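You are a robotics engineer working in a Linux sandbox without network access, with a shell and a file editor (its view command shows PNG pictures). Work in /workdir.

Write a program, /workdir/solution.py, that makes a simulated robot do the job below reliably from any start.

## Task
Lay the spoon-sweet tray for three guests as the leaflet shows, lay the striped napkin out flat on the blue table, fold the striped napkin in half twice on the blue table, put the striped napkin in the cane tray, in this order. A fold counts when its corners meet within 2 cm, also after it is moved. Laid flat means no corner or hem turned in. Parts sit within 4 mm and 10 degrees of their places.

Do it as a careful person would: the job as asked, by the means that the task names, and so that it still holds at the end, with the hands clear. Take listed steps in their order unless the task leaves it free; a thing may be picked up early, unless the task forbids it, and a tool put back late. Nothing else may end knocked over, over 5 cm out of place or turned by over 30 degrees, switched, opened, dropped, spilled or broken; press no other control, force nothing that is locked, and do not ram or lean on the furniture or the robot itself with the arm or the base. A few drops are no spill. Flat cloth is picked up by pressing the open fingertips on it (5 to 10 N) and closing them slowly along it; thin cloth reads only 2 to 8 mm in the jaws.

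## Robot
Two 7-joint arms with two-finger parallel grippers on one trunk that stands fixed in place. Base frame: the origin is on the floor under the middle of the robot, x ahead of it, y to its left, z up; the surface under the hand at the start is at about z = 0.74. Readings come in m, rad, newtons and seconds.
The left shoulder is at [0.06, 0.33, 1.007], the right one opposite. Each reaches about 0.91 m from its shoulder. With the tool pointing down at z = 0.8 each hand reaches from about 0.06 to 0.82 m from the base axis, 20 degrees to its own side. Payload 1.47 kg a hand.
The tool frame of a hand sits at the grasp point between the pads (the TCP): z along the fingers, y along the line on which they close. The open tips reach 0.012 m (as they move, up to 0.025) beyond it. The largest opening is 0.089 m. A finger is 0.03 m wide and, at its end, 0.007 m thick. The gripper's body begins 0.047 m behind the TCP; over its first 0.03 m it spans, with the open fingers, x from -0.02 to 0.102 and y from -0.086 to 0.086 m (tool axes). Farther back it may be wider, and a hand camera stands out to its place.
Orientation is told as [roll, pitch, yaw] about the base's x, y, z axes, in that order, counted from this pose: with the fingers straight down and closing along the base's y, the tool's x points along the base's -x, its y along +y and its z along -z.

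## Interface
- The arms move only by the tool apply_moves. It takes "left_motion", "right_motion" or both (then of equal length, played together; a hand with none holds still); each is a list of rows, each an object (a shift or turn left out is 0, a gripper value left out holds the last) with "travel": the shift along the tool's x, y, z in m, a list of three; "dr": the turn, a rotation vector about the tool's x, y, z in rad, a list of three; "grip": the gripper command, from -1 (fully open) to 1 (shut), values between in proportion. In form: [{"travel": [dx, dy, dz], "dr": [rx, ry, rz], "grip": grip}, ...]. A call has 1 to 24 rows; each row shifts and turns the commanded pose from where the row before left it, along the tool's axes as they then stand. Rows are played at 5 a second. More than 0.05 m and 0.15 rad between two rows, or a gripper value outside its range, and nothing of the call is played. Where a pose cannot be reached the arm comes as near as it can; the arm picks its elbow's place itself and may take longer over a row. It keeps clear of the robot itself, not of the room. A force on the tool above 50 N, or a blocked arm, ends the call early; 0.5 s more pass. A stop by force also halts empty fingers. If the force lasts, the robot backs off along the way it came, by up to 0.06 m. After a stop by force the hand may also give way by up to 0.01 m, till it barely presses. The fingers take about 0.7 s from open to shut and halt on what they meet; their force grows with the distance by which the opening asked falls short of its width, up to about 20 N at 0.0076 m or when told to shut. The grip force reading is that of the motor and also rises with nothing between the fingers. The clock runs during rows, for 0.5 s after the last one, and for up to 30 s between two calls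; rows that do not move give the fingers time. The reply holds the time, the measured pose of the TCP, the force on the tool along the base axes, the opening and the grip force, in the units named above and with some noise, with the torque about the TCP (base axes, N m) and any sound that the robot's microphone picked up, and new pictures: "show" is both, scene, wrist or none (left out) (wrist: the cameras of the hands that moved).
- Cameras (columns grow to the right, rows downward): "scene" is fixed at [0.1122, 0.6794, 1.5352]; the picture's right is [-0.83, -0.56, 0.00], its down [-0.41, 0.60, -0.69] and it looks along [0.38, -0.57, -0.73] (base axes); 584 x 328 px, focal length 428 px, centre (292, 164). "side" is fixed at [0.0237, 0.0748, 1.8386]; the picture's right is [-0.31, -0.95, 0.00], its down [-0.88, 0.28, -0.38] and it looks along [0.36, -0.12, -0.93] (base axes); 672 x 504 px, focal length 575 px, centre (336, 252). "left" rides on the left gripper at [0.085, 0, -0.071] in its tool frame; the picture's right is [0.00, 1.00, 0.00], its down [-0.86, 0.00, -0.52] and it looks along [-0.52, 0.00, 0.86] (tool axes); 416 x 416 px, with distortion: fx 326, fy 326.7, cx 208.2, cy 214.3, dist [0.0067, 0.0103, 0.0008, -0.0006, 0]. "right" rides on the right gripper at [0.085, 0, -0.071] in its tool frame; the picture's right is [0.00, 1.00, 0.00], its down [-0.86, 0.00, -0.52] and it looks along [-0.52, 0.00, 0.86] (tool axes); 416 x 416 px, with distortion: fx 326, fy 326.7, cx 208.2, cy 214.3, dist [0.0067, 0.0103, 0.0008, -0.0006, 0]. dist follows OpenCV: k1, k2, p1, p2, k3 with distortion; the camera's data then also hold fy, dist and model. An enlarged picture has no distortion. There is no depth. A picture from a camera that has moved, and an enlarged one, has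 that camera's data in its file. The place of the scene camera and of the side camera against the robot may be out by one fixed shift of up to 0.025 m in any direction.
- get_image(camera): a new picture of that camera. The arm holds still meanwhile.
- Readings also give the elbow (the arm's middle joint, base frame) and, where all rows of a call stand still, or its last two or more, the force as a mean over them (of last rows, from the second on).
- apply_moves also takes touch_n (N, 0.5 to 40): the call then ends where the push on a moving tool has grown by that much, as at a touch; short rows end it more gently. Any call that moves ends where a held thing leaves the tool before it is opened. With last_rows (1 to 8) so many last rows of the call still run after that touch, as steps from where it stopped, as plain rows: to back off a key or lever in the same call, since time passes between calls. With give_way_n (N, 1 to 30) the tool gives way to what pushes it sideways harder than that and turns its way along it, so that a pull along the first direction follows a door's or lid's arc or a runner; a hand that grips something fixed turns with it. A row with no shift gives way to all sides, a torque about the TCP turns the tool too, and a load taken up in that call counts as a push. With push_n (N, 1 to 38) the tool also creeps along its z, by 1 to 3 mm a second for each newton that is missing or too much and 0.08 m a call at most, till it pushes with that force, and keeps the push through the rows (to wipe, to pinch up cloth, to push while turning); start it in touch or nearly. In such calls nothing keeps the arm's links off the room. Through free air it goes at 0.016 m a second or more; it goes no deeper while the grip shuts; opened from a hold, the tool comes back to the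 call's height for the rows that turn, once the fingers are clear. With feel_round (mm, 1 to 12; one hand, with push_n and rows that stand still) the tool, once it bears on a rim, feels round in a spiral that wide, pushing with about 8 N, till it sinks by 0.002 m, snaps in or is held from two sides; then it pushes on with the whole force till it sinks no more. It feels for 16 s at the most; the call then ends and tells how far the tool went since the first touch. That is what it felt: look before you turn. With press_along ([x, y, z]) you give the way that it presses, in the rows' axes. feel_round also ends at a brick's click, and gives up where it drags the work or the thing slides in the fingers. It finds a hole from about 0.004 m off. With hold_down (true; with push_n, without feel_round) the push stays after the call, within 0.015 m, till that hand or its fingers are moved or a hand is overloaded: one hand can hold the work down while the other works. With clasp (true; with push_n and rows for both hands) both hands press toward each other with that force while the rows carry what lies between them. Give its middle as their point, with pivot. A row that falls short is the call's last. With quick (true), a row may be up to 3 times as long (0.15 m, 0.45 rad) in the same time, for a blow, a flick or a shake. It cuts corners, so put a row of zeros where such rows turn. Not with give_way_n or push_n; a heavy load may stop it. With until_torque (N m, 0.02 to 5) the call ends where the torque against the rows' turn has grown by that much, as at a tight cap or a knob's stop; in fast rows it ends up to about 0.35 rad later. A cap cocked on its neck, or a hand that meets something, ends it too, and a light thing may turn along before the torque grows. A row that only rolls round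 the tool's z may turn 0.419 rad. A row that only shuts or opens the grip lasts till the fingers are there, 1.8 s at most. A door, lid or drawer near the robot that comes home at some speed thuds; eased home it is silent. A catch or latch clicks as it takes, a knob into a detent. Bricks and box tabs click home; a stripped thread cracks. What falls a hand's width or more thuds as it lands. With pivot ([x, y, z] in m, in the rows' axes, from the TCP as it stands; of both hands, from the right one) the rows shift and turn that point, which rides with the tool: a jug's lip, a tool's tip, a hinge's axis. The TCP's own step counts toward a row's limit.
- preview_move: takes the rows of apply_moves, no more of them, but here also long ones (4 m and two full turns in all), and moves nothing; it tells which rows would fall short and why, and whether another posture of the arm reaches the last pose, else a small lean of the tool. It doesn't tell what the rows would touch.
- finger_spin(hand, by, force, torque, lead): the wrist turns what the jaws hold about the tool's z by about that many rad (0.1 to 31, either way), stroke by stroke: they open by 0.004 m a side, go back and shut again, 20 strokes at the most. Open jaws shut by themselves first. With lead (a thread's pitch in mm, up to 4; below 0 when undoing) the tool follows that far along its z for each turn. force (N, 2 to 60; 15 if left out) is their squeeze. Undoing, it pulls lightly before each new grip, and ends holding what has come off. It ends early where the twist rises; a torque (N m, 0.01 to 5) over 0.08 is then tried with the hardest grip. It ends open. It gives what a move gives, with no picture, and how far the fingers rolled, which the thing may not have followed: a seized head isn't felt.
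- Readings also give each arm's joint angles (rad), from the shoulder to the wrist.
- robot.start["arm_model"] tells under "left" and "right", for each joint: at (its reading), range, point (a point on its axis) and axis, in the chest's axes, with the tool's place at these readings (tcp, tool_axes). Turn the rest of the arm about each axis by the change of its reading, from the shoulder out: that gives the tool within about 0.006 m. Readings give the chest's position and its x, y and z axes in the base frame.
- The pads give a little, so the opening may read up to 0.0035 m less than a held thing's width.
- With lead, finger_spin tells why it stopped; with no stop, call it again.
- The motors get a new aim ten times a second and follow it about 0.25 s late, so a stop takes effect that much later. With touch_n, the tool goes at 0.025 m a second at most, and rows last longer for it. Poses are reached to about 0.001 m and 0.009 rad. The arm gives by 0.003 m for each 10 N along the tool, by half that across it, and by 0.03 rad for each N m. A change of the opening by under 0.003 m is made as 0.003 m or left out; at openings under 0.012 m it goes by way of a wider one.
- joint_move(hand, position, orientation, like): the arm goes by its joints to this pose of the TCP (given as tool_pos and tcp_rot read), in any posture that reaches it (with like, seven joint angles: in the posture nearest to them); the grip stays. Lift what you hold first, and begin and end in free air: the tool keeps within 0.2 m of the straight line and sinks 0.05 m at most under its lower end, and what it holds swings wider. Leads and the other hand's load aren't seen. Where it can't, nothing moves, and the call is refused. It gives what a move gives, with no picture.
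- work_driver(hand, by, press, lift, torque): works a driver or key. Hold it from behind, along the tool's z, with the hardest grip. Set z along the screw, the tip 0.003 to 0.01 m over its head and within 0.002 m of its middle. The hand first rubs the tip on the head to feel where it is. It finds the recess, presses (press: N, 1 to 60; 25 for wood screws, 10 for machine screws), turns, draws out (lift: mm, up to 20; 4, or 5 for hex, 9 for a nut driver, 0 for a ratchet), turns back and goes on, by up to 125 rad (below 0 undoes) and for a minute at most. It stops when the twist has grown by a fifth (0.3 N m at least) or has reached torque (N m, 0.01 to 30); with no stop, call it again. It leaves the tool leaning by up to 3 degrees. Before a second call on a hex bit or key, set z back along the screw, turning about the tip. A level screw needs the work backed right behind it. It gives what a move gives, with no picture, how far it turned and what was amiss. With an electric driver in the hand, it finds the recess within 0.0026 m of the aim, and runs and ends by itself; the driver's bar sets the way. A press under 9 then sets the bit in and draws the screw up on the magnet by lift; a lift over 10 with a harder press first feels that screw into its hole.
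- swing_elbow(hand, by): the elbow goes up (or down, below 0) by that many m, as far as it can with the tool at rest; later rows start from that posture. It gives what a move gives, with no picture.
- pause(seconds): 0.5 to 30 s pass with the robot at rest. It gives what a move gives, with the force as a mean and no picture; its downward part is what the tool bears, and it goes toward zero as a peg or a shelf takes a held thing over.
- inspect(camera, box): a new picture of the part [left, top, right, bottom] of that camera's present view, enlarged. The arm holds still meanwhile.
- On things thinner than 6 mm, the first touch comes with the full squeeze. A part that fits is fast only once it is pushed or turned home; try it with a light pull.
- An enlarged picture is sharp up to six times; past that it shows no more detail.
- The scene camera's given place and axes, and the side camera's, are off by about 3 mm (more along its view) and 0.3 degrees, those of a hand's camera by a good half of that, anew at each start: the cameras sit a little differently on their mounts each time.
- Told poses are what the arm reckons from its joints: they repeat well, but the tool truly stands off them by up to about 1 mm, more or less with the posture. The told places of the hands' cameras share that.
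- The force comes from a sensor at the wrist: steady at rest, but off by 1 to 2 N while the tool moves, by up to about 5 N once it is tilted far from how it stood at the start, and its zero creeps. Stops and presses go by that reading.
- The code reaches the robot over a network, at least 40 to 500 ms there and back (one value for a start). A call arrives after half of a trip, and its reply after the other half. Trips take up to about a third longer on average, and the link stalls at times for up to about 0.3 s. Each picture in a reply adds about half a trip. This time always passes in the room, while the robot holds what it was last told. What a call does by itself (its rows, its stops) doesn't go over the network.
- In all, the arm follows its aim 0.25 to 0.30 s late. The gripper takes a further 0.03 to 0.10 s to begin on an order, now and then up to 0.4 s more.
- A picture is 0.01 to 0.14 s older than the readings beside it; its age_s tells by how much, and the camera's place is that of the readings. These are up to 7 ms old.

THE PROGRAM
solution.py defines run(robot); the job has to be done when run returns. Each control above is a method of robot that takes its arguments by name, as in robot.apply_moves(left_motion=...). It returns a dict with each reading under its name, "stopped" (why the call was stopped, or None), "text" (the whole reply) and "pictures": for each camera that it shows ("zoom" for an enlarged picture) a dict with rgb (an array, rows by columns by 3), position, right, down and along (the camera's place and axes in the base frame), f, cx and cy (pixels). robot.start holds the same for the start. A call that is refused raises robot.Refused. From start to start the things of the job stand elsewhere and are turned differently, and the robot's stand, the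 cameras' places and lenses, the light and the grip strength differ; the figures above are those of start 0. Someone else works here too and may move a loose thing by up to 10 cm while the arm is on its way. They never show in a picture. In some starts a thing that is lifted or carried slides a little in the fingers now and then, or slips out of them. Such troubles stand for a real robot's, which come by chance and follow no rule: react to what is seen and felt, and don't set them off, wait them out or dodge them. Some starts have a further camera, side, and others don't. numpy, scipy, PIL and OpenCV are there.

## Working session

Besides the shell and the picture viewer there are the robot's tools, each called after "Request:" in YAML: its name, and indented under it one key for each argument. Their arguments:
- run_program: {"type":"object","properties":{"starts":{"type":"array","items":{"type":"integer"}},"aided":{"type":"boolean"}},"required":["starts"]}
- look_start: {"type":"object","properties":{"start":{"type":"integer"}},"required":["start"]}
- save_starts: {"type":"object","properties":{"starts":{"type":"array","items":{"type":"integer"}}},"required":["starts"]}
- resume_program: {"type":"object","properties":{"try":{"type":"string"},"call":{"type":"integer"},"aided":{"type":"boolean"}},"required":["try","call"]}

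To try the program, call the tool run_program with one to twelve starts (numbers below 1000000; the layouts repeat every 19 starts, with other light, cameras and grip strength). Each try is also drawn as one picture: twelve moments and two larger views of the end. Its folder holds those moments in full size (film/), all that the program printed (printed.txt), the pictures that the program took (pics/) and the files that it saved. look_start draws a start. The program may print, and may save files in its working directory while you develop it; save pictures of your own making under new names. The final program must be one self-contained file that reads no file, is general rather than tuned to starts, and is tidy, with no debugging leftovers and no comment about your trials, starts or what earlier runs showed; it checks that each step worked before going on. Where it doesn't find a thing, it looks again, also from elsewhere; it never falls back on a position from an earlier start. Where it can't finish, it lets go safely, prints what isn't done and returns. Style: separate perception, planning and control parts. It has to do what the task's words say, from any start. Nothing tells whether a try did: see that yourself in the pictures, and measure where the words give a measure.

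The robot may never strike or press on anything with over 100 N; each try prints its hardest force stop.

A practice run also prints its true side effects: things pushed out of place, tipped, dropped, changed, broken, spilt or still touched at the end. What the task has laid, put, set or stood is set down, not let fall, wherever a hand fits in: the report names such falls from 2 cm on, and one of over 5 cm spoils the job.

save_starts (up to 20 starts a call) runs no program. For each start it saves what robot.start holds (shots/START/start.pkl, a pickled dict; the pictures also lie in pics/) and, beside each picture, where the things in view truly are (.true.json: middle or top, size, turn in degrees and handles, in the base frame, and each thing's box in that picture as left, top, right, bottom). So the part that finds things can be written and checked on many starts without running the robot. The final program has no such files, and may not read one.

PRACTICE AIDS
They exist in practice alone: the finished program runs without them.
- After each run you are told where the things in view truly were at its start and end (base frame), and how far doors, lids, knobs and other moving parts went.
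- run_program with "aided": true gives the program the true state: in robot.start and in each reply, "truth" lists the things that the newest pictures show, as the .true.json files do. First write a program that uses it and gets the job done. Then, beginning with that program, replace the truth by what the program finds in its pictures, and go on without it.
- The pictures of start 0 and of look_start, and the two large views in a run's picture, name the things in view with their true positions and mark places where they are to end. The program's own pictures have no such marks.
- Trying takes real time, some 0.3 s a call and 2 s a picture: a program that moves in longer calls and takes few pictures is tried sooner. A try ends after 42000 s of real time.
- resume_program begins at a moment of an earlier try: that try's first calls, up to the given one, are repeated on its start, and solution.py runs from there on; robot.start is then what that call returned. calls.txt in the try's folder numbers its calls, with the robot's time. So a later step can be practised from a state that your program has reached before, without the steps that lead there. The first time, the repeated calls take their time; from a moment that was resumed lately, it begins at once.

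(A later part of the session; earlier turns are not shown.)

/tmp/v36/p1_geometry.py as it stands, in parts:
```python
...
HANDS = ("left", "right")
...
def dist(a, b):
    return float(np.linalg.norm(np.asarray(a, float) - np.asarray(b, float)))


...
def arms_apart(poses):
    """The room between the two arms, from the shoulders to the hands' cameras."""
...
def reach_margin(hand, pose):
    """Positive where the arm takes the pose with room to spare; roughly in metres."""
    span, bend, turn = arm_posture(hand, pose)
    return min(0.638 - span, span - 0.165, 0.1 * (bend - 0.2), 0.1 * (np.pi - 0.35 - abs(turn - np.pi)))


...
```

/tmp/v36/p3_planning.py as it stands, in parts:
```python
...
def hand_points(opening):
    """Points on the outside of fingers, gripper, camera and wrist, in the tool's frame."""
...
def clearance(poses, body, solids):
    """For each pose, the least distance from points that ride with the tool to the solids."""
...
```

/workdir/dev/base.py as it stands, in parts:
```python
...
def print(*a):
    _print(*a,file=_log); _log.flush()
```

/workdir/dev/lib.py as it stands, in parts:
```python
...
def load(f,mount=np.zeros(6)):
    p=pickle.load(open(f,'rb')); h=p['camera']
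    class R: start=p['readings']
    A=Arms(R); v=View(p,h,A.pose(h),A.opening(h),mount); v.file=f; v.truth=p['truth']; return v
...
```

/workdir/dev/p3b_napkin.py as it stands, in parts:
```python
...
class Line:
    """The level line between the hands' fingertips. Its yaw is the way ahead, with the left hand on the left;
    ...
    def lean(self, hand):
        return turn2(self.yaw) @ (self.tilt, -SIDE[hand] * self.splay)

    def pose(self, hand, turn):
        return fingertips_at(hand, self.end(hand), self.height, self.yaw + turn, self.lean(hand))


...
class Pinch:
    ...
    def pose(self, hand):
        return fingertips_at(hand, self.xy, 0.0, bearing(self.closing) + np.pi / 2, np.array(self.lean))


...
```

```bash
cd /workdir/dev; python3 t28.py '058*' 2; python3 t28.py '056*' 2; cat t6.py | head -30; grep -n '^  #' ../runs/058_start221/log.txt | sed -n 4,22p | cut -c1-260
```

```text
221 ('0.044', '8') l2.6 0.0157
221 ('0.044', '8') l2.6 r2.9
    0 s112  -79 -136    |  -73 -134    |  -74  134    |  -74  135    |
    C       -63 -106  28|  -59 -106  32|  -60  101  28|  -60  104  31| E210
    H       -79  -14 115|  -65  -13 124|  -74    4 111|  -70    6 120| E23
  std       -81 -111   5|  -72 -118   8|  -75  -98   8|  -69 -116   8| E20
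    R E19 #27
221 ('0.044', '8') l2.6 0.0157
221 ('0.044', '8') l2.6 r3.5
    0 s123  -74 -136    |  -69 -134    |  -66  134    |  -66  135    |
    C       -77 -102   6|  -70 -104  10|  -74   92   5|  -72  101   8| E206
    H       -78    4 101|  -73    3 108|  -77   30  87|  -71   30 102| E34
  std       -84 -101   4|  -76 -104   7|  -80  -83   7|  -75  -98   7| E22
    R E22 #34
import sys,time; sys.path.insert(0,'/workdir/dev')
from t5 import *
Line.__repr__ = lambda s: 'Line(%.3f %.3f y%.2f s%.3f h%.3f)' % (*s.middle, s.yaw, s.span, s.height)
class Sq(Cloth):
    def __init__(s,site,half):
        s.grid=Grid.around(site.xy,0.3,0.001); s.mask=(np.abs(site.inward(s.grid.xy))<half).all(-1); s.centre=site.xy; s.red=s.mask*0.0
        s.outline=s.grid.xy[s.mask&~ndimage.binary_erosion(s.mask)]; s.inside=(ndimage.distance_transform_edt(s.mask)-ndimage.distance_transform_edt(~s.mask))*0.001
L=pickle.load(open('/workdir/dev/layouts.pk','rb'))
def scene(n):
    S=Scene(); o=L[n]
    def th(k,kind): t=o[k]; return Thing(kind,np.array((t.get('centre') or t.get('top'))[:2]),np.radians(t['yaw']))
    S.table=th('blue table',Kind('table',np.array(o['blue table']['size'][:2])/2,0,0)); S.tray=th('serving tray',TRAY); S.basket=th('cane tray',BASKET); S.block=th('fork block',BLOCK)
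    S.leaflet=th('leaflet',LEAFLET); S.leaflet.yaw=wrap(S.leaflet.yaw+(np.pi/2 if o['leaflet']['size'][0]>0.3 else 0),np.pi)
    S.seated=[(k,p) for k in (JAR,GLASS,DISH) for p in POCKETS[k.name]]; S.forks_in_block=[]; S.forks_in_rack=list(SLOTS); return S
7:  #4 t395/608 travel<park<take_turn R P(0.2509 -0.6207 h0.3613 y2.20 l-0.01,0.00) F[0.1,-0.1,-0.3] w0.0883 g0
8:  #5 t397/610 unwind<park<take_turn R P(0.2514 -0.6205 h0.3614 y2.20 l-0.01,0.00) F[0.0,-0.3,-0.2] w0.0883 g0
10:  #6 t402/613 travel<come_over<pinch_up L P(0.4499 -0.0469 h0.1285 y4.84 l0.01,-0.06) F[-0.2,0.2,0.8] w0.0442 g0
11:  #7 pic left look<come_over<pinch_up [[0.332,-0.2,0.744],[0.599,-0.157,0.744],[0.6,-0.157,0.742],[0.333,-0.194,0.741]] 0.51
12:  #8 t403/615 come_over<pinch_up<crease L P(0.4491 -0.0472 h0.0419 y4.84 l0.01,-0.06) F[-0.2,0.6,0.7] w0.0442 g0
13:  #9 t405/618 touch_down<work_jaws<pinch_up L P(0.4500 -0.0471 h0.0249 y4.84 l0.01,-0.06) F[-0.2,0.5,1.7] w0.0442 g0 touch
14:  #10 t410/634 work_jaws<pinch_up<crease L P(0.4506 -0.0482 h0.0261 y4.84 l0.01,-0.06) F[-2.2,1.9,10.0] w0.0026 g28
16:  #11 t411/642 crease<_fold L P(0.4468 -0.0379 h0.0634 y4.84 l0.05,-0.40) F[-0.5,0.4,0.5] w0.0026 g28
17:  #12 t415/661 travel<crease<_fold R P(0.4636 -0.1628 h0.1247 y1.70 l-0.03,0.20) F[-0.1,-1.0,0.5] w0.0643 g0
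18:  #13 t417/670 crease<_fold R P(0.4636 -0.1630 h0.0497 y1.69 l-0.03,0.20) F[0.0,-0.9,0.8] w0.0643 g0
19:  #14 t429/744 set_opening<crease<_fold R P(0.4644 -0.1631 h0.0506 y1.69 l-0.03,0.20) F[-0.1,-1.0,0.7] w0.0029 g26
21:  #15 pic right _truth<_fold [[0.36,-0.18,0.745],[0.564,-0.148,0.745],[0.567,-0.148,0.742],[0.359,-0.176,0.741]] 0.38
23:  #16 t432/762 trace<_fold L P(0.3285 -0.0617 h0.1657 y4.84 l0.00,-0.06) F[-0.3,0.3,0.9] w0.0026 g28 R P(0.3435 -0.1851 h0.1657 y1.70 l-0.01,0.06) F[0.0,-0.8,-0.2] w0.0029 g25
24:  #17 pic right _truth<_fold [[0.332,-0.203,0.766],[0.349,-0.196,0.77],[0.35,-0.192,0.761],[0.331,-0.19,0.757]] 0.07
26:  #18 t436/784 trace<_fold L P(0.5105 -0.0394 h0.0307 y4.84 l-0.49,-0.12) F[-0.3,0.5,0.9] w0.0026 g28 R P(0.5272 -0.1617 h0.0314 y1.69 l-0.50,0.00) F[0.7,-2.8,3.1] w0.0032 g28
27:  #19 pic right _truth<_fold [[0.408,-0.197,0.744],[0.42,-0.19,0.741],[0.401,-0.186,0.741],[0.4,-0.189,0.741]] 0.24
29:  #20 t438/797 set_opening<release<_fold L P(0.5101 -0.0393 h0.0308 y4.84 l-0.49,-0.12) F[0.0,0.5,0.6] w0.0157 g0 R P(0.5270 -0.1618 h0.0316 y1.69 l-0.51,0.00) F[0.2,-2.2,-1.0] w0.0154 g0
30:  #21 t440/802 release<_fold L P(0.5333 -0.0338 h0.1356 y4.84 l-0.49,-0.12) F[-0.2,0.3,0.4] w0.0157 g0 R P(0.5489 -0.1611 h0.1340 y1.69 l-0.51,0.00) F[0.1,-2.5,-1.1] w0.0154 g0
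31:  #22 t442/803 set_opening<release<_fold L P(0.5335 -0.0336 h0.1346 y4.84 l-0.49,-0.12) F[-0.1,0.3,0.8] w0.0403 g0 R P(0.5492 -0.1612 h0.1344 y1.69 l-0.50,0.00) F[0.1,-2.3,-0.8] w0.0403 g0
```

```bash
cd /workdir; cat dev/t47.py; cd dev; python3 t47.py
```

```text
import sys; sys.path.insert(0,'/workdir/dev')
from t6 import *
T=[]
for n in sorted(L):
    S=scene(n); others=[s for s in S.solids() if s is not S.basket]; site=plan_site(S.table,others); pv=plan_pivot(site,others); sh=plan_shift(S.basket,site,pv,S.table,others)
    t=S.table; print(n,'table',t.xy,t.kind.half,round(t.yaw,2),'site',site.xy,round(site.yaw,2),'edge dist',round(-t.gap(site.xy),3),'basket',S.basket.xy,round(S.basket.yaw,2),'shift',sh)
    im=np.full((300,420,3),255,np.uint8); px=lambda p:np.array([210-p[...,1]*240,280-p[...,0]*240]).T.round().astype(np.int32)
    def poly(th,c): cv2.polylines(im,[px(th.corners()[:12])],True,c,1)
    poly(t,(0,0,255)); poly(site,(255,0,0)); poly(S.basket,(150,100,0)); poly(Thing(BASKET,S.basket.xy+sh,S.basket.yaw),(220,200,150)); poly(S.tray,(0,0,0)); poly(S.block,(0,120,0)); poly(S.leaflet,(120,120,120))
    for h in HANDS: cv2.circle(im,tuple(px(SHOULDER[h][:2]).tolist()),4,(0,0,0),-1)
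    cv2.putText(im,str(n),(4,14),0,0.5,(0,0,0),1); T.append(cv2.resize(im,None,fx=0.75,fy=0.75,interpolation=cv2.INTER_AREA))
montage(T,5)
0 table [ 0.605 -0.05 ] [0.69  0.365] 1.57 site [ 0.448 -0.24 ] 0.5 edge dist 0.208 basket [ 0.466 -0.45 ] 2.23 shift [ 0.0307 -0.1366]
1 table [0.705 0.05 ] [0.69  0.365] 1.57 site [ 0.496 -0.144] -0.0 edge dist 0.156 basket [ 0.606 -0.383] 1.48 shift [-0.0071 -0.0897]
2 table [0.655 0.05 ] [0.69  0.365] 1.57 site [ 0.468 -0.188] 0.15 edge dist 0.178 basket [ 0.504 -0.424] 1.87 shift [-0.0079 -0.0997]
3 table [0.655 0.05 ] [0.69  0.365] 1.57 site [ 0.488 -0.072] 0.15 edge dist 0.198 basket [ 0.518 -0.403] 1.01 shift [-0.0074 -0.0186]
4 table [0.705 0.   ] [0.69  0.365] 1.57 site [ 0.496 -0.156] -0.0 edge dist 0.156 basket [ 0.579 -0.453] 2.2 shift [-0.0303 -0.0518]
5 table [0.555 0.05 ] [0.69  0.365] 1.57 site [ 0.448 -0.24 ] 0.5 edge dist 0.258 basket [ 0.367 -0.377] 1.94 shift [ 0.2228 -0.1525]
6 table [0.705 0.   ] [0.69  0.365] 1.57 site [ 0.524 -0.204] 0.25 edge dist 0.184 basket [ 0.61  -0.466] 1.94 shift [ 0.011  -0.0488]
7 table [0.705 0.   ] [0.69  0.365] 1.57 site [ 0.52 -0.14] 0.2 edge dist 0.18 basket [ 0.516 -0.434] 1.19 shift [ 0.0042 -0.0598]
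8 table [0.705 0.1  ] [0.69  0.365] 1.57 site [ 0.496 -0.1  ] -0.0 edge dist 0.156 basket [ 0.46  -0.329] 1.4 shift [-0.0227 -0.0974]
9 table [0.555 0.   ] [0.69  0.365] 1.57 site [ 0.428 -0.272] 0.55 edge dist 0.238 basket [ 0.455 -0.472] 2.2 shift [ 0.087  -0.1097]
10 table [0.555 0.   ] [0.69  0.365] 1.57 site [ 0.448 -0.24 ] 0.5 edge dist 0.258 basket [ 0.312 -0.42 ] 1.48 shift [ 0.0544 -0.1398]
11 table [ 0.555 -0.1  ] [0.69  0.365] 1.57 site [ 0.416 -0.292] 0.5 edge dist 0.226 basket [ 0.342 -0.549] 1.76 shift [ 0.0326 -0.0839]
12 table [0.655 0.1  ] [0.69  0.365] 1.57 site [ 0.48  -0.156] 0.3 edge dist 0.19 basket [ 0.416 -0.315] 1.75 shift [ 0.012  -0.1696]
13 table [ 0.555 -0.05 ] [0.69  0.365] 1.57 site [ 0.404 -0.308] 0.5 edge dist 0.214 basket [ 0.404 -0.491] 0.98 shift [ 0.1463 -0.1363]
14 table [0.555 0.1  ] [0.69  0.365] 1.57 site [ 0.488 -0.112] 0.25 edge dist 0.298 basket [ 0.318 -0.269] 1.47 shift [ 0.012  -0.1696]
15 table [ 0.705 -0.05 ] [0.69  0.365] 1.57 site [ 0.54  -0.292] 0.65 edge dist 0.2 basket [ 0.561 -0.462] 1.64 shift [-0.0341 -0.1461]
16 table [0.655 0.05 ] [0.69  0.365] 1.57 site [ 0.48 -0.16] 0.3 edge dist 0.19 basket [ 0.509 -0.385] 2.09 shift [ 0.0399 -0.1025]
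17 table [0.555 0.   ] [0.69  0.365] 1.57 site [ 0.444 -0.248] 0.5 edge dist 0.254 basket [ 0.396 -0.445] 1.33 shift [-0.025  -0.1071]
18 table [ 0.655 -0.05 ] [0.69  0.365] 1.57 site [ 0.496 -0.316] 0.6 edge dist 0.206 basket [ 0.582 -0.518] 2.06 shift [-0.0087 -0.1097]
```

View /workdir/v/a.png

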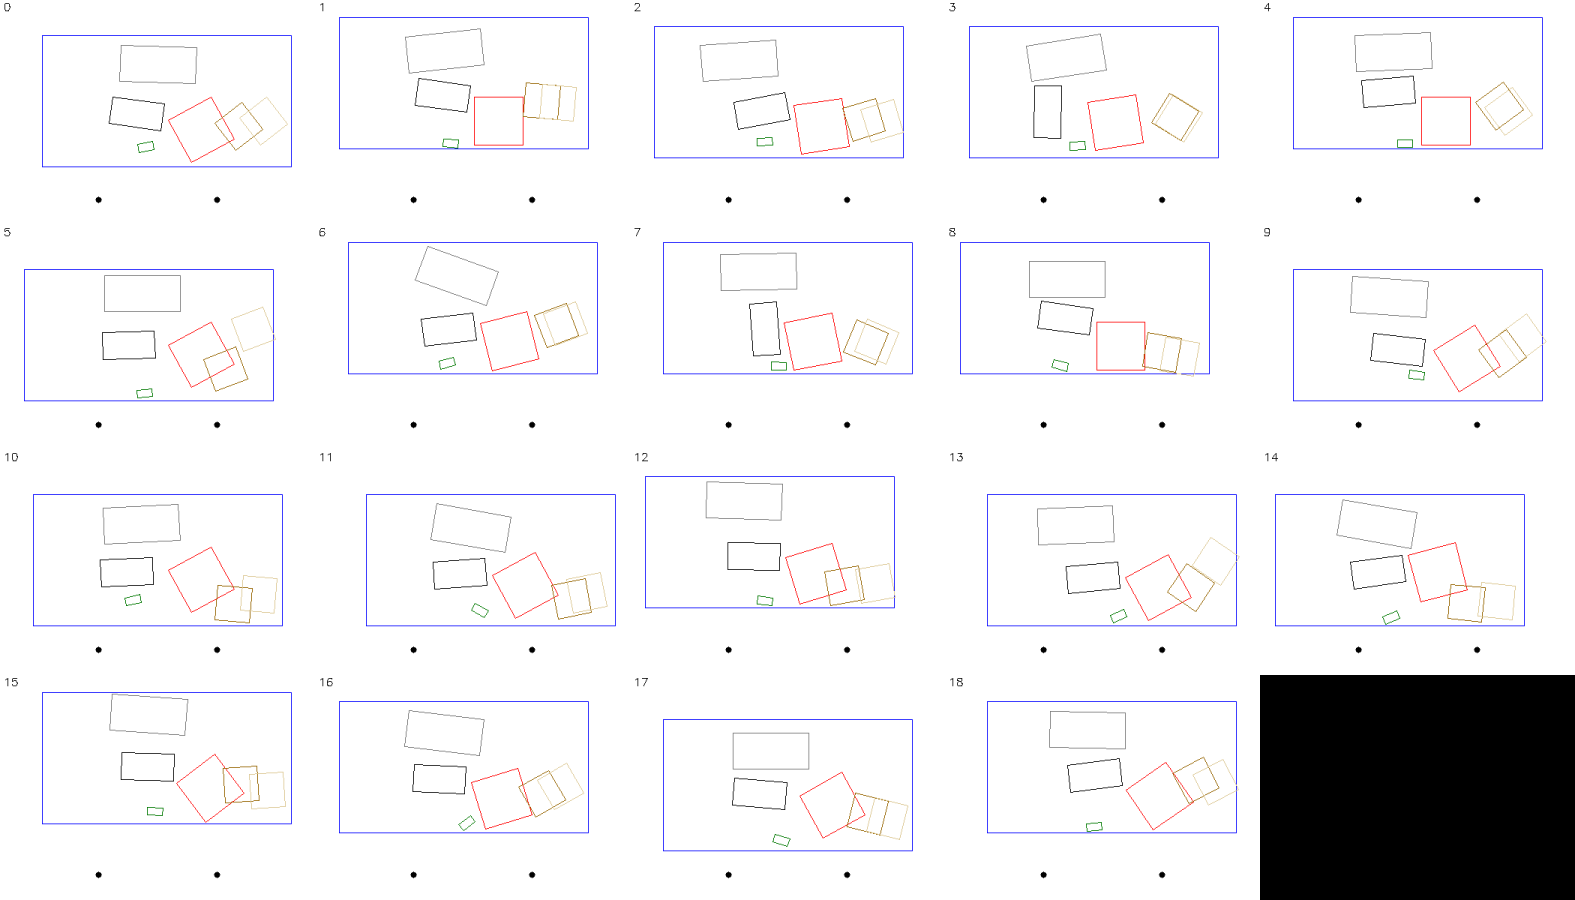

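```bash
cd /workdir; cat dev/xh.py | cut -c1-220
```

```text
import random
DEEPEST_FLAWS = (0.0115, 0.016, 0.016)
def _truth(self, tag, zoom=False):
    r = self.arms.robot; A = self.arms
    tips = np.array([A.pose(h).p + TIP_LENGTH * A.pose(h).R[:, 2] for h in HANDS])
    r.get_image(camera='right')
    t = [t for t in r.truth or [] if t['name'] == 'striped napkin']
    note('STAGE', tag, r.n, str(dict(tips=np.round(tips, 4).tolist(), C=t[0]['own_corners'] if t else None, w=[A.opening(h) for h in HANDS])))
    if zoom and r.start0:
        p = r.start0; d = tips.mean(0) - [0, 0, 0.06] - p['position']; u = p['cx'] + p['f'] * (d @ p['right']) / (d @ p['along']); v = p['cy'] + p['f'] * (d @ p['down']) / (d @ p['along'])
        try: r.inspect(camera='scene', box=[int(max(u - 55, 0)), int(max(v - 55, 0)), int(min(u + 55, 584)), int(min(v + 55, 328))]); note('SNAP hang', r.n)
        except Exception as e: note(e)
def _margin(self, carry, lines):
    P = carry.poses(lines); S = self.scene.solids()
    sw = {h: [a.mix(b, t) for a, b in zip(P[h], P[h][1:]) for t in (0.25, 0.5, 0.75, 1)] for h in HANDS}
    return min(*(reach_margin(h, p) for h in HANDS for p in P[h]), *(clearance(sw[h], hand_points(0.0), S).min() - 0.003 for h in HANDS),
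               *(arms_apart(dict(zip(HANDS, q))) - 0.003 for q in zip(*P.values())), *(2 - abs(arm_posture(h, a)[2] - arm_posture(h, b)[2]) for h in HANDS for a, b in zip(P[h], P[h][1:])))
def _edge(self, carry, L):
    T = self.scene.table; yaw = wrap(T.yaw, np.pi / 2); best = None
    if abs(wrap(carry.down[-1].yaw)) > 1.8: return None
    for back, y in itertools.product((0.05, 0.035, 0.02), (-0.1, -0.05, -0.15, 0.0, -0.2)):
        xs = np.arange(0.1, 0.5, 0.002); x = xs[np.argmax(T.gap(patch(xs, y)) < 0)]
        e = Line(np.array([x, y]), carry.down[-1].yaw + wrap(yaw - carry.down[-1].yaw), carry.down[-1].span)
        down = [e.moved(-back, L + 0.02), e.moved(-back, 0.06), e.moved(0.02, 0.04), e.moved(L + 0.005, 0.035, -0.35), e.moved(L + 0.04, 0.02, -0.35), e.moved(L + 0.04, 0.008, -0.35)]
        G = Thing(Kind('n', (0.08, e.span / 2 + 0.01), 0, 0), e.moved(0.08, 0).middle, e.yaw).corners()
        m = min(_margin(self, carry, [carry.down[0]] + down), *(s.gap(G).min() - 0.005 for s in self.scene.solids()))
        if m > 0.003: return down
def _fold(self, cloth, folds):
    style = Style(random.choice((0.036, 0.04, 0.044)), random.choice((12, 18)) if folds else 7)
    OPT.update(dip=0.035 if folds else random.choice((0.008, 0.03)))
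    carry = plan_fold(cloth, style, self.site, self.scene.table, self.scene.solids())
    if not carry:
        self.spread(cloth); raise Setback("it lies out of reach")
    note('FOLD', carry.up[0], carry.down[-1], carry.margin, OPT['dip'])
    self.pinch_up(cloth, carry)
    _truth(self, 'P')
    if not folds:
        self.trace(carry, carry.up, 0.12); _truth(self, 'H'); self.trace(carry, carry.down, 0.12); _truth(self, 'L%d' % (1000 * OPT['dip']))
        return self.release(carry)
    L, last = carry.down[0].height - 0.014, carry.down[-1]; way = -np.sign(last.tilt)
    V = {'long': carry.down, 'std': drape(last, way, L, 0.02)}
    edge = _edge(self, carry, L)
    if edge: V['edge'] = edge
    names = random.sample(list(V), len(V))[:2]
    self.trace(carry, carry.up[:1], 0.12)
    for k, name in enumerate(names):
        down = V[name]
        self.trace(carry, ([replace(V[names[0]][-1], height=L + 0.014, tilt=0.0)] if k else [replace(carry.up[0], height=L + 0.014)]) + down[:1], 0.12); _truth(self, 'H', zoom=k == 0)
        self.trace(carry, down[1:], 0.12); _truth(self, name)
    carry.down = down
    self.release(carry)
NapkinFolder.fold = _fold
def run(robot):
    random.seed(ticket()); OPT.update(rounds=18, again=True)
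    B = Bench(robot); B.survey()
    try: TrayLayer(B).lay()
    except Trouble as t: note('TROUBLE', t)
    note('TRAY DONE', robot.n); robot.tag = 'cloth'
    try: NapkinFolder(B).tidy_away()
    except Trouble as t: note('TROUBLE', t)
    for hand in HANDS: B.park(hand)
```

```bash
cd /workdir/dev; python3 t28.py '034*' 1 | grep -v '^    0\|^    P' | head -90
```

```text
195 ('0.036', '7') l2.0 r2.0
    H      -139    3 119|  135    5 117| -138    9 123|  137   12 123| e7 9
   L8      -139 -115   5|  136 -118   6| -138 -118   6|  138 -116   6| e3 3
    R e2 3 #383
195 ('0.04', '7') l2.0 r2.0
    H      -131   -3 121|  145    8 119| -131   29 114|  128   27 110| e28 33
  L30      -128 -122   3|  147 -116   7| -130 -108   3|  137  -99   7| e15 19
    R e15 19 #516
196 ('0.04', '7') l4.3 r2.0
    H      -129  -18 120|  140   -7 124| -134   -4 125|  136   -4 124| e5 16
   L8      -133  119   7|  142  119   4| -135  124   5|  135  122   2| e6 8
    R e6 8 #428
197 ('0.044', '7') l10.9 r2.0
    H      -140    3 116|  123  -22 120| -127   17 116|  144  -19 107| e19 25
  L30      -138  116   3|  126  120   7| -126  119  -5|  145  111   7| e14 21
    R e41 43 #632
198 ('0.036', '7') l1.9 r1.9
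    H      -125  -26 120|  140   -8 123| -131  -10 121|  134    5 124| e14 17
   L8      -127  117   8|  144  113   8| -132  119   6|  135  123   6| e6 14
    R e6 14 #408
198 ('0.044', '7') l1.9 r1.9
    H      -134  -13 123|  133  -19 118| -114   15 112|  139   -7 124| e15 36
   L8      -137  118   3|  137  113   6| -120  109  -8|  138  123   6| e10 22
    R e11 22 #613
199 ('0.044', '7') l2.0 r2.0
    H      -138    1 121|  121  -10 115| -130   21 121|  142    7 121| e22 28
   L8      -137 -120   0|  119 -105 -22| -133 -118   6|  144 -118   6| e8 40
    R e8 40 #1043
199 ('0.04', '7') l2.0 r2.0
    H      -134    1 117|  137    1 124| -132    4 118|  129    3 112| e3 15
  L30      -133 -120   7|  139 -120   3| -134 -109   5|  136 -114   4| e7 11
    R e7 11 #1182
200 ('0.036', '7') l1.9 r2.2
    H      -114   -9 111|  131    2 124| -144   -4 117|  132    5 124| e3 31
  L30      -130 -117   6|  138 -119   7| -144 -117   4|  133 -120   7| e5 15
    R e6 15 #660
202 ('0.036', '7') l2.4 r2.4
    H      -134   -6 123|  138  -10 124| -133   -6 121|  135   -5 124| e2 5
  L30      -133  123   6|  142  119   6| -132  123   5|  136  122   1| e1 8
    R e1 8 #394
202 ('0.036', '7') l2.0 r2.0
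    H      -131  -19 115|  137  -12 122| -137   13 120|  129    3 120| e18 33
   L8      -121   98   7|  139  118   7| -137  119  -7|  128  119   7| e11 30
    R e12 30 #582
203 ('0.04', '7') l2.0 r1.6
    H      -140  -16 101|  119  -24 117| -141   22 122|  129    9 124| e36 43
  L30      -140  -99   5|  120 -116 -12| -144 -118   7|  129 -116   7| e20 21
    R e17 20 #575
204 ('0.036', '7') l2.0 r2.0
    H      -139  -10 122|  135  -13 121| -129    6 119|  136   -3 116| e11 19
   L8      -138  118   7|  137  117   7| -129  121   2|  138  117   2| e5 10
    R e5 11 #391
205 ('0.04', '7') l3.5 r2.0
    H      -131  -14 119|  133   10  98| -146   17 117|  129   46 119| e35 41
  L30      -130 -125   7|  134  -97   7| -135 -123   7|  125  -53   7| e5 45
    R e4 44 #800
205 ('0.036', '7') l2.0 r2.0
    H      -134    4 122|  136    2 123| -135   25 119|  131   18 109| e21 22
  L30      -134 -120  -2|  136 -119  -3| -137 -119   7|  132  -99   7| e9 23
206 ('0.044', '7') l10.9 r1.9
    H      -136  -11 119|  122  -17 118| -130    6 122|  144   -6 110| e18 25
   L8      -139  118   7|  131  112   5| -132  124   6|  143  111  -3| e10 14
    R e10 16 #432
```

```bash
cd /workdir/dev; python3 t28.py '034*' 2 | grep -v '^    0\|^    P' | grep -B2 -A3 edge | head -70
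```

```text
 long        73 -111  -2|   76 -116  -2|   80 -105   7|   70 -113   1| E15
    H        68  -13 117|   67   -7 125|   70   19 118|   62   10 125| E32
 edge        73 -112  -2|   75 -117  -2|   77 -107   7|   69 -115   2| E14
    R E13 #453
198 ('0.036', '18') l1.9 r1.6
    H        63    6 121|   38   -9 140|   60    6 119|  -67   64 135| E143
--
198 ('0.044', '12') l3.2 r2.4
    H        71  -16 115|   63   -7 116|   52   40  92|   64   32 113| E63
 edge        68 -118   2|   62 -119   2|   69 -110   7|   66 -118   4| E12
    H        69  -18 121|   60  -11 121|   61   25 114|   69   -4 122| E44
 long        69 -122   2|   63 -119   3|   54  -99   9|   69 -120   6| E28
    R E28 #638
--
 long       -73 -118   2|  -72 -123   5|  -77 -109   8|  -70 -125   6| E18
    H       -75   -2 116|  -67    1 128|  -75   21 119|  -70   18 128| E24
 edge       -73 -116   2|  -72 -122   5|  -76 -113   8|  -70 -123   6| E12
    R E12 #421
202 ('0.044', '12') l2.7 r1.7
    H        75   -1 123|   82  -11 101|   71   38 114|   55    1 122| E52
--
 long       -64 -118   7|   43 -173   5|  -78 -102   7|   46 -122   7| E140
    H       -61  -13 121|   45   37 138|  -60    9 124|   54   83 130| E151
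 edge       -56 -118   7|   68 -107   6|  -47 -118   7|   28  -31  -7| E124
    R E128 #456
```

```bash
cd /workdir/dev
cat > t50.py <<'E'
from t6 import *
def marg(S,line,turns,solids):
    best=-9
    for tl,tr in turns:
        P={'left':line.pose('left',tl),'right':line.pose('right',tr)}
        m=[reach_margin('left',P['left']),reach_margin('right',P['right']),arms_apart(P)-0.004,min(clearance([P[h]],hand_points(0.0),solids)[0] for h in HANDS)]
        if min(m)>best: best=min(m); bm=m; ex=max(dist(P[h].lean,line.lean(h)) for h in HANDS)
    return best,int(np.argmin(bm)),ex
T=list(itertools.product((np.pi/2,-np.pi/2),repeat=2))
for edge in (0.19,0.24,0.29,0.34):
  for span in (0.27,0.12):
    for yaw in (0,0.3):
      for tilt in (0,-0.5):
        out=[]
        for y in np.arange(0.0,-0.36,-0.05):
            m,k,ex=marg(None,Line(np.array([edge-0.04-span/2*np.sin(yaw),y]),yaw,span,0.05,tilt,0.06*(span<0.2)),T,[])
            out.append('%4.0f%s%s'%(1000*m,'LRA.'[k],'*' if ex>0.01 else ' '))
        print(edge,span,yaw,'%4.1f'%tilt,*out)
E
OMP_NUM_THREADS=1 python3 t50.py
```

```text
0.19 0.27 0  0.0   12L*   25R*   13R*   33R*   23R*   14R*   14A*  -27A*
0.19 0.27 0 -0.5   68L    39R    17R    26R*   23R*   28R*   21R    45R 
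0.19 0.27 0.3  0.0   17R*   19L*   17R*   36R*   23R*   35R*   -7L*  -44A*
0.19 0.27 0.3 -0.5   29L*   27L    33R    34R*   20R*   15R*   21R*   17R*
0.19 0.12 0  0.0    2L*   -3L*   -6L*   -9L*   -8L*   -7A*  -10L*  -17L*
0.19 0.12 0 -0.5   30A    30A    30A    20R    18A*   22R*   27R*   18R 
0.19 0.12 0.3  0.0   -2L*   -4L*   -6L*  -10L*   -8L*  -10L*  -10L*  -17A*
0.19 0.12 0.3 -0.5   30A    30A    30A    30A    17R    21L*   13L*    0A*
0.24 0.27 0  0.0   31A*   27R*   24R*   29R*   22R*   32R*   29R*    8A*
0.24 0.27 0 -0.5   81L    80L    62R    50R    47R    52R    65R    84R 
0.24 0.27 0.3  0.0   13R*   25L*   27R*   30R*   22R*   30R*   -4A*  -49A*
0.24 0.27 0.3 -0.5   21L    56L    60L    55R    44R    41R    47R    33A 
0.24 0.12 0  0.0   19L    13L*    7L*    4L*   -1L*   -2L*   -6L*   -7L*
0.24 0.12 0 -0.5   30A    30A    30A    30A    30A    30A    30A    28L 
0.24 0.12 0.3  0.0  -15L*  -13L*  -11L*  -15L*  -18A*   -9A*  -16L*  -17L*
0.24 0.12 0.3 -0.5   30A    30A    30A    30A    30A    25L    17L    20L*
0.29 0.27 0  0.0   39L    35R*   38R*   21R*   17R*   24R*   14R*   13R 
0.29 0.27 0 -0.5   85L    85L    85L    87L    89L    89R    88R    75L 
0.29 0.27 0.3  0.0   26L*   39R*   13R*   23R*   16R*   22R*   20A*  -19A*
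0.29 0.27 0.3 -0.5   60L    69L    66L    65L    65L    67L    70L    68A 
0.29 0.12 0  0.0   31A    25L    18A*   12L*   10L*    5L*    3L*   -1L*
0.29 0.12 0 -0.5   30A    30A    30A    30A    30A    30A    30A    26L 
0.29 0.12 0.3  0.0   -4L*   -5L*   -9L*  -26L*  -24A*   -7L*  -16A*  -20L*
0.29 0.12 0.3 -0.5   30A    30A    30A    30A    30A    28L    20L    22L*
0.34 0.27 0  0.0   39L    39L    25R    40R*   36R*   14R    29R    40R 
0.34 0.27 0 -0.5   89L    90R    90R    91R    91R    91R    88L    49L 
0.34 0.27 0.3  0.0   24L    39L    27R    13R    36R*   13R    27R    20A 
0.34 0.27 0.3 -0.5   77L    74L    72L    71L    72L    74L    77L    82L 
0.34 0.12 0  0.0   31A    31A    29L    22L    13R    13L*   10L*    7L*
0.34 0.12 0 -0.5   30A    30A    30A    30A    30A    30A    30A    27L*
0.34 0.12 0.3  0.0    5L*   -3L*  -10L*  -11L*  -18L*   -9L*  -27A   -11L*
0.34 0.12 0.3 -0.5   30A    30A    30A    30A    30A    30A    22L    13L 
```

View /workdir/start0/pics/000_side.png

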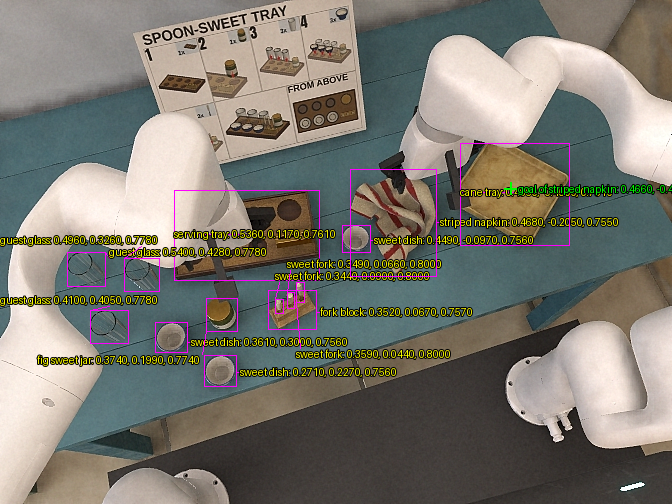

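```bash
cd /workdir/dev; python3 -c "
import pickle; print(pickle.load(open('state_221.pk','rb')))"; grep -n -i 'table' p2_perception.py | head -30; sed -n '/^class Scene/,$p' p2_perception.py
```

```text
{'table': (array([0.63799989, 0.10399991]), np.float64(-0.0), array([0.35799992, 0.69599986])), 'tray': (array([0.57702904, 0.1882815 ]), np.float64(4.683988995237004), (0.145, 0.075)), 'block': (array([0.33185024, 0.12737807]), np.float64(1.4368366050455328), (0.042, 0.022)), 'basket': (array([ 0.43101415, -0.49104957]), np.float64(0.1743060156992921), (0.095, 0.095)), 'leaflet': (array([0.89226351, 0.24607642]), np.float64(-0.044124550837178915), (0.1, 0.21)), 'napkin': array([ 0.45764863, -0.1110682 ])}
9:TABLE_TINT = np.array([-0.27, 0.0, 0.03])
13:    """A hand camera's picture in log colours, with the table's colour as zero.
14:    `tint` stands in for that colour where the picture shows too little of the table."""
16:    def __init__(self, picture, hand, tool, opening, mount, tint=TABLE_TINT):
26:            table = np.median(rgb[blue & (teal > np.percentile(teal[blue], 75) - 0.08)], 0)
28:            table = np.median(rgb[..., 1]) + tint
29:        self.colour, self.tint = (rgb - table).astype(np.float32), table - table[1]
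184:    """Square cells over a part of the table; rows run along x."""
232:def find(views, kind, grid, table, count=1, yaws=None, taken=()):
233:    """The places on the table, best first, where a kind's edges and colour match and no `taken` thing stands."""
248:    if table:
249:        best[table.gap(grid.xy) > 0.005] = 0
287:    rays = rays * ((TABLE_Z + thing.lift + heights - view.eye[2]) / rays[:, 2])[:, None]
321:    """Where the foot of a held fork is in the tool's frame, from the streak that its tines make against the table.
335:    """The smallest rectangle round points of the table."""
340:def is_table(colour):
344:def find_table(views, grid):
345:    """The table top, as the box around the largest patch of its colour."""
346:    blue = ndimage.binary_opening(colour_field(views, grid, 0.0, is_table) > 0.7, iterations=3)
352:    """What is known about the things on the table."""
356:        self.table = self.tray = self.block = self.basket = self.leaflet = self.napkin = None
373:        """The things that stand on the table itself."""
395:            return find(views, kind, Grid(*self.AREA, cell), self.table, count, yaws, self.standing())
397:        self.table = find_table(views, Grid(*self.AREA, 0.004))
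422:            found = max([found, *find(views, thing.kind, grid, self.table, 1, yaws, others)], key=lambda t: t.score)
class Scene:
    """What is known about the things on the table."""
    AREA, BACK = ((0.12, -0.74), (1.0, 0.82)), ((0.55, -0.45), (1.2, 0.6))

    def __init__(self):
        self.table = self.tray = self.block = self.basket = self.leaflet = self.napkin = None
        self.loose, self.seated = [], []
        self.forks_in_block, self.forks_in_rack = list(SLOTS), []

    def seat(self, kind, place):
        return Thing(kind, self.tray.outward(place), self.tray.yaw, POCKET_FLOOR)

    def rack(self):
        return Thing(RACK, self.tray.outward(RACK_AT), self.tray.yaw)

    def block_fork(self, slot):
        return Thing(FORK, self.block.outward(slot), self.block.yaw, FORK_FOOT_IN_BLOCK)

    def rack_fork(self, slot):
        return Thing(FORK, self.tray.outward(RACK_AT + slot), self.tray.yaw, FORK_FOOT_IN_RACK)

    def standing(self):
        """The things that stand on the table itself."""
        return [thing for thing in (self.tray, self.basket, self.leaflet, self.block, *self.loose) if thing]

    def upright(self):
        """The parts that can hide something of the tray or the fork block."""
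        return (self.loose + [self.seat(*seat) for seat in self.seated]
                + [self.block_fork(slot) for slot in self.forks_in_block if self.block]
                + [self.rack_fork(slot) for slot in self.forks_in_rack])

    def solids(self):
        """All that a hand has to keep clear of."""
        solids = self.upright() + [thing for thing in (self.tray, self.block, self.basket) if thing]
        if self.tray:
            solids.append(self.rack())
        if self.leaflet:
            solids += [Thing(Kind("leaflet", (0.1 - 0.015 * step, 0.215), 0.0, 0.046 * (step + 1)),
                             self.leaflet.outward((0.015 * step, 0)), self.leaflet.yaw) for step in range(6)]
        return solids

    def survey(self, views):
        """Finds all things anew in views from high up. Tells whether nothing is missing."""
        def best(kind, cell, count=1, yaws=None):
            return find(views, kind, Grid(*self.AREA, cell), self.table, count, yaws, self.standing())

        self.table = find_table(views, Grid(*self.AREA, 0.004))
        known, self.loose = (self.tray, self.basket, self.leaflet, self.block), []
        self.tray = self.block = self.basket = self.leaflet = None
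        near = None if known[0] is None else known[0].yaw + np.arange(-1, 1, 0.03)
        self.tray = (best(TRAY, 0.003, yaws=near) or known[:1])[0]
        self.basket = (best(BASKET, 0.003) or known[1:2])[0]
        self.leaflet = (find(views, LEAFLET, Grid(*self.BACK, 0.004), None, 1, np.arange(-0.8, 0.8, 0.025), self.standing())
                        or known[2:3])[0]
        near = None if known[3] is None else known[3].yaw + np.arange(-1.5, 1.5, 0.06)
        self.block = (best(BLOCK, 0.002, yaws=near) or known[3:])[0]
        for kind, count in PART_COUNTS:
            self.loose += best(kind, 0.0015, count - sum(seat[0] is kind for seat in self.seated))
        cloth = Cloth(views, Grid(*self.AREA, 0.002), self)
        self.napkin = cloth.centre if cloth.found else self.napkin
        return all((self.tray, self.basket, self.block, cloth.found)) and len(self.loose) + len(self.seated) == 7

    def refresh(self, view, thing, held=(), least_shift=0.0):
        """Brings a thing up to date from a close view, also if it was moved. Tells whether it was found.
        From a view that is too poor for fine work, shifts under `least_shift` are not believed."""
        views = [view.without([other for other in (*self.upright(), *held) if other is not thing])]
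        found = fit(views, thing, (0.009, 0.004, 0.002))
        if found.score < 0.7:
            yaws = thing.yaw + np.arange(-0.8, 0.8, 0.03) if thing.kind.period else None
            grid = Grid.around(thing.xy, 0.15 + np.hypot(*thing.kind.half), 0.003 if thing.kind.half[0] > 0.05 else 0.0015)
            others = [other for other in self.standing() if other is not thing]
            found = max([found, *find(views, thing.kind, grid, self.table, 1, yaws, others)], key=lambda t: t.score)
        note('   refresh', thing.kind.name, found.xy, found.xy - thing.xy, found.yaw - thing.yaw, found.score)
        thing.score = found.score
        if found.score >= 0.5 and dist(found.xy, thing.xy) >= least_shift:
            thing.xy, thing.yaw = found.xy, found.yaw
        return found.score >= 0.5

    def align_tray(self, view, landmark, held):
        """Shifts the tray by what a view shows of one of its pockets or its rack. Tells whether that was seen."""
        found = fit([view.without([*self.upright(), held])], landmark, (0.006, 0.003, 0.0015), UNTURNED)
        note('   align', (found.xy - landmark.xy) * 1000, found.score)
        if found.score >= 0.65:
            self.tray.xy = self.tray.xy + found.xy - landmark.xy
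        return found.score >= 0.65
```

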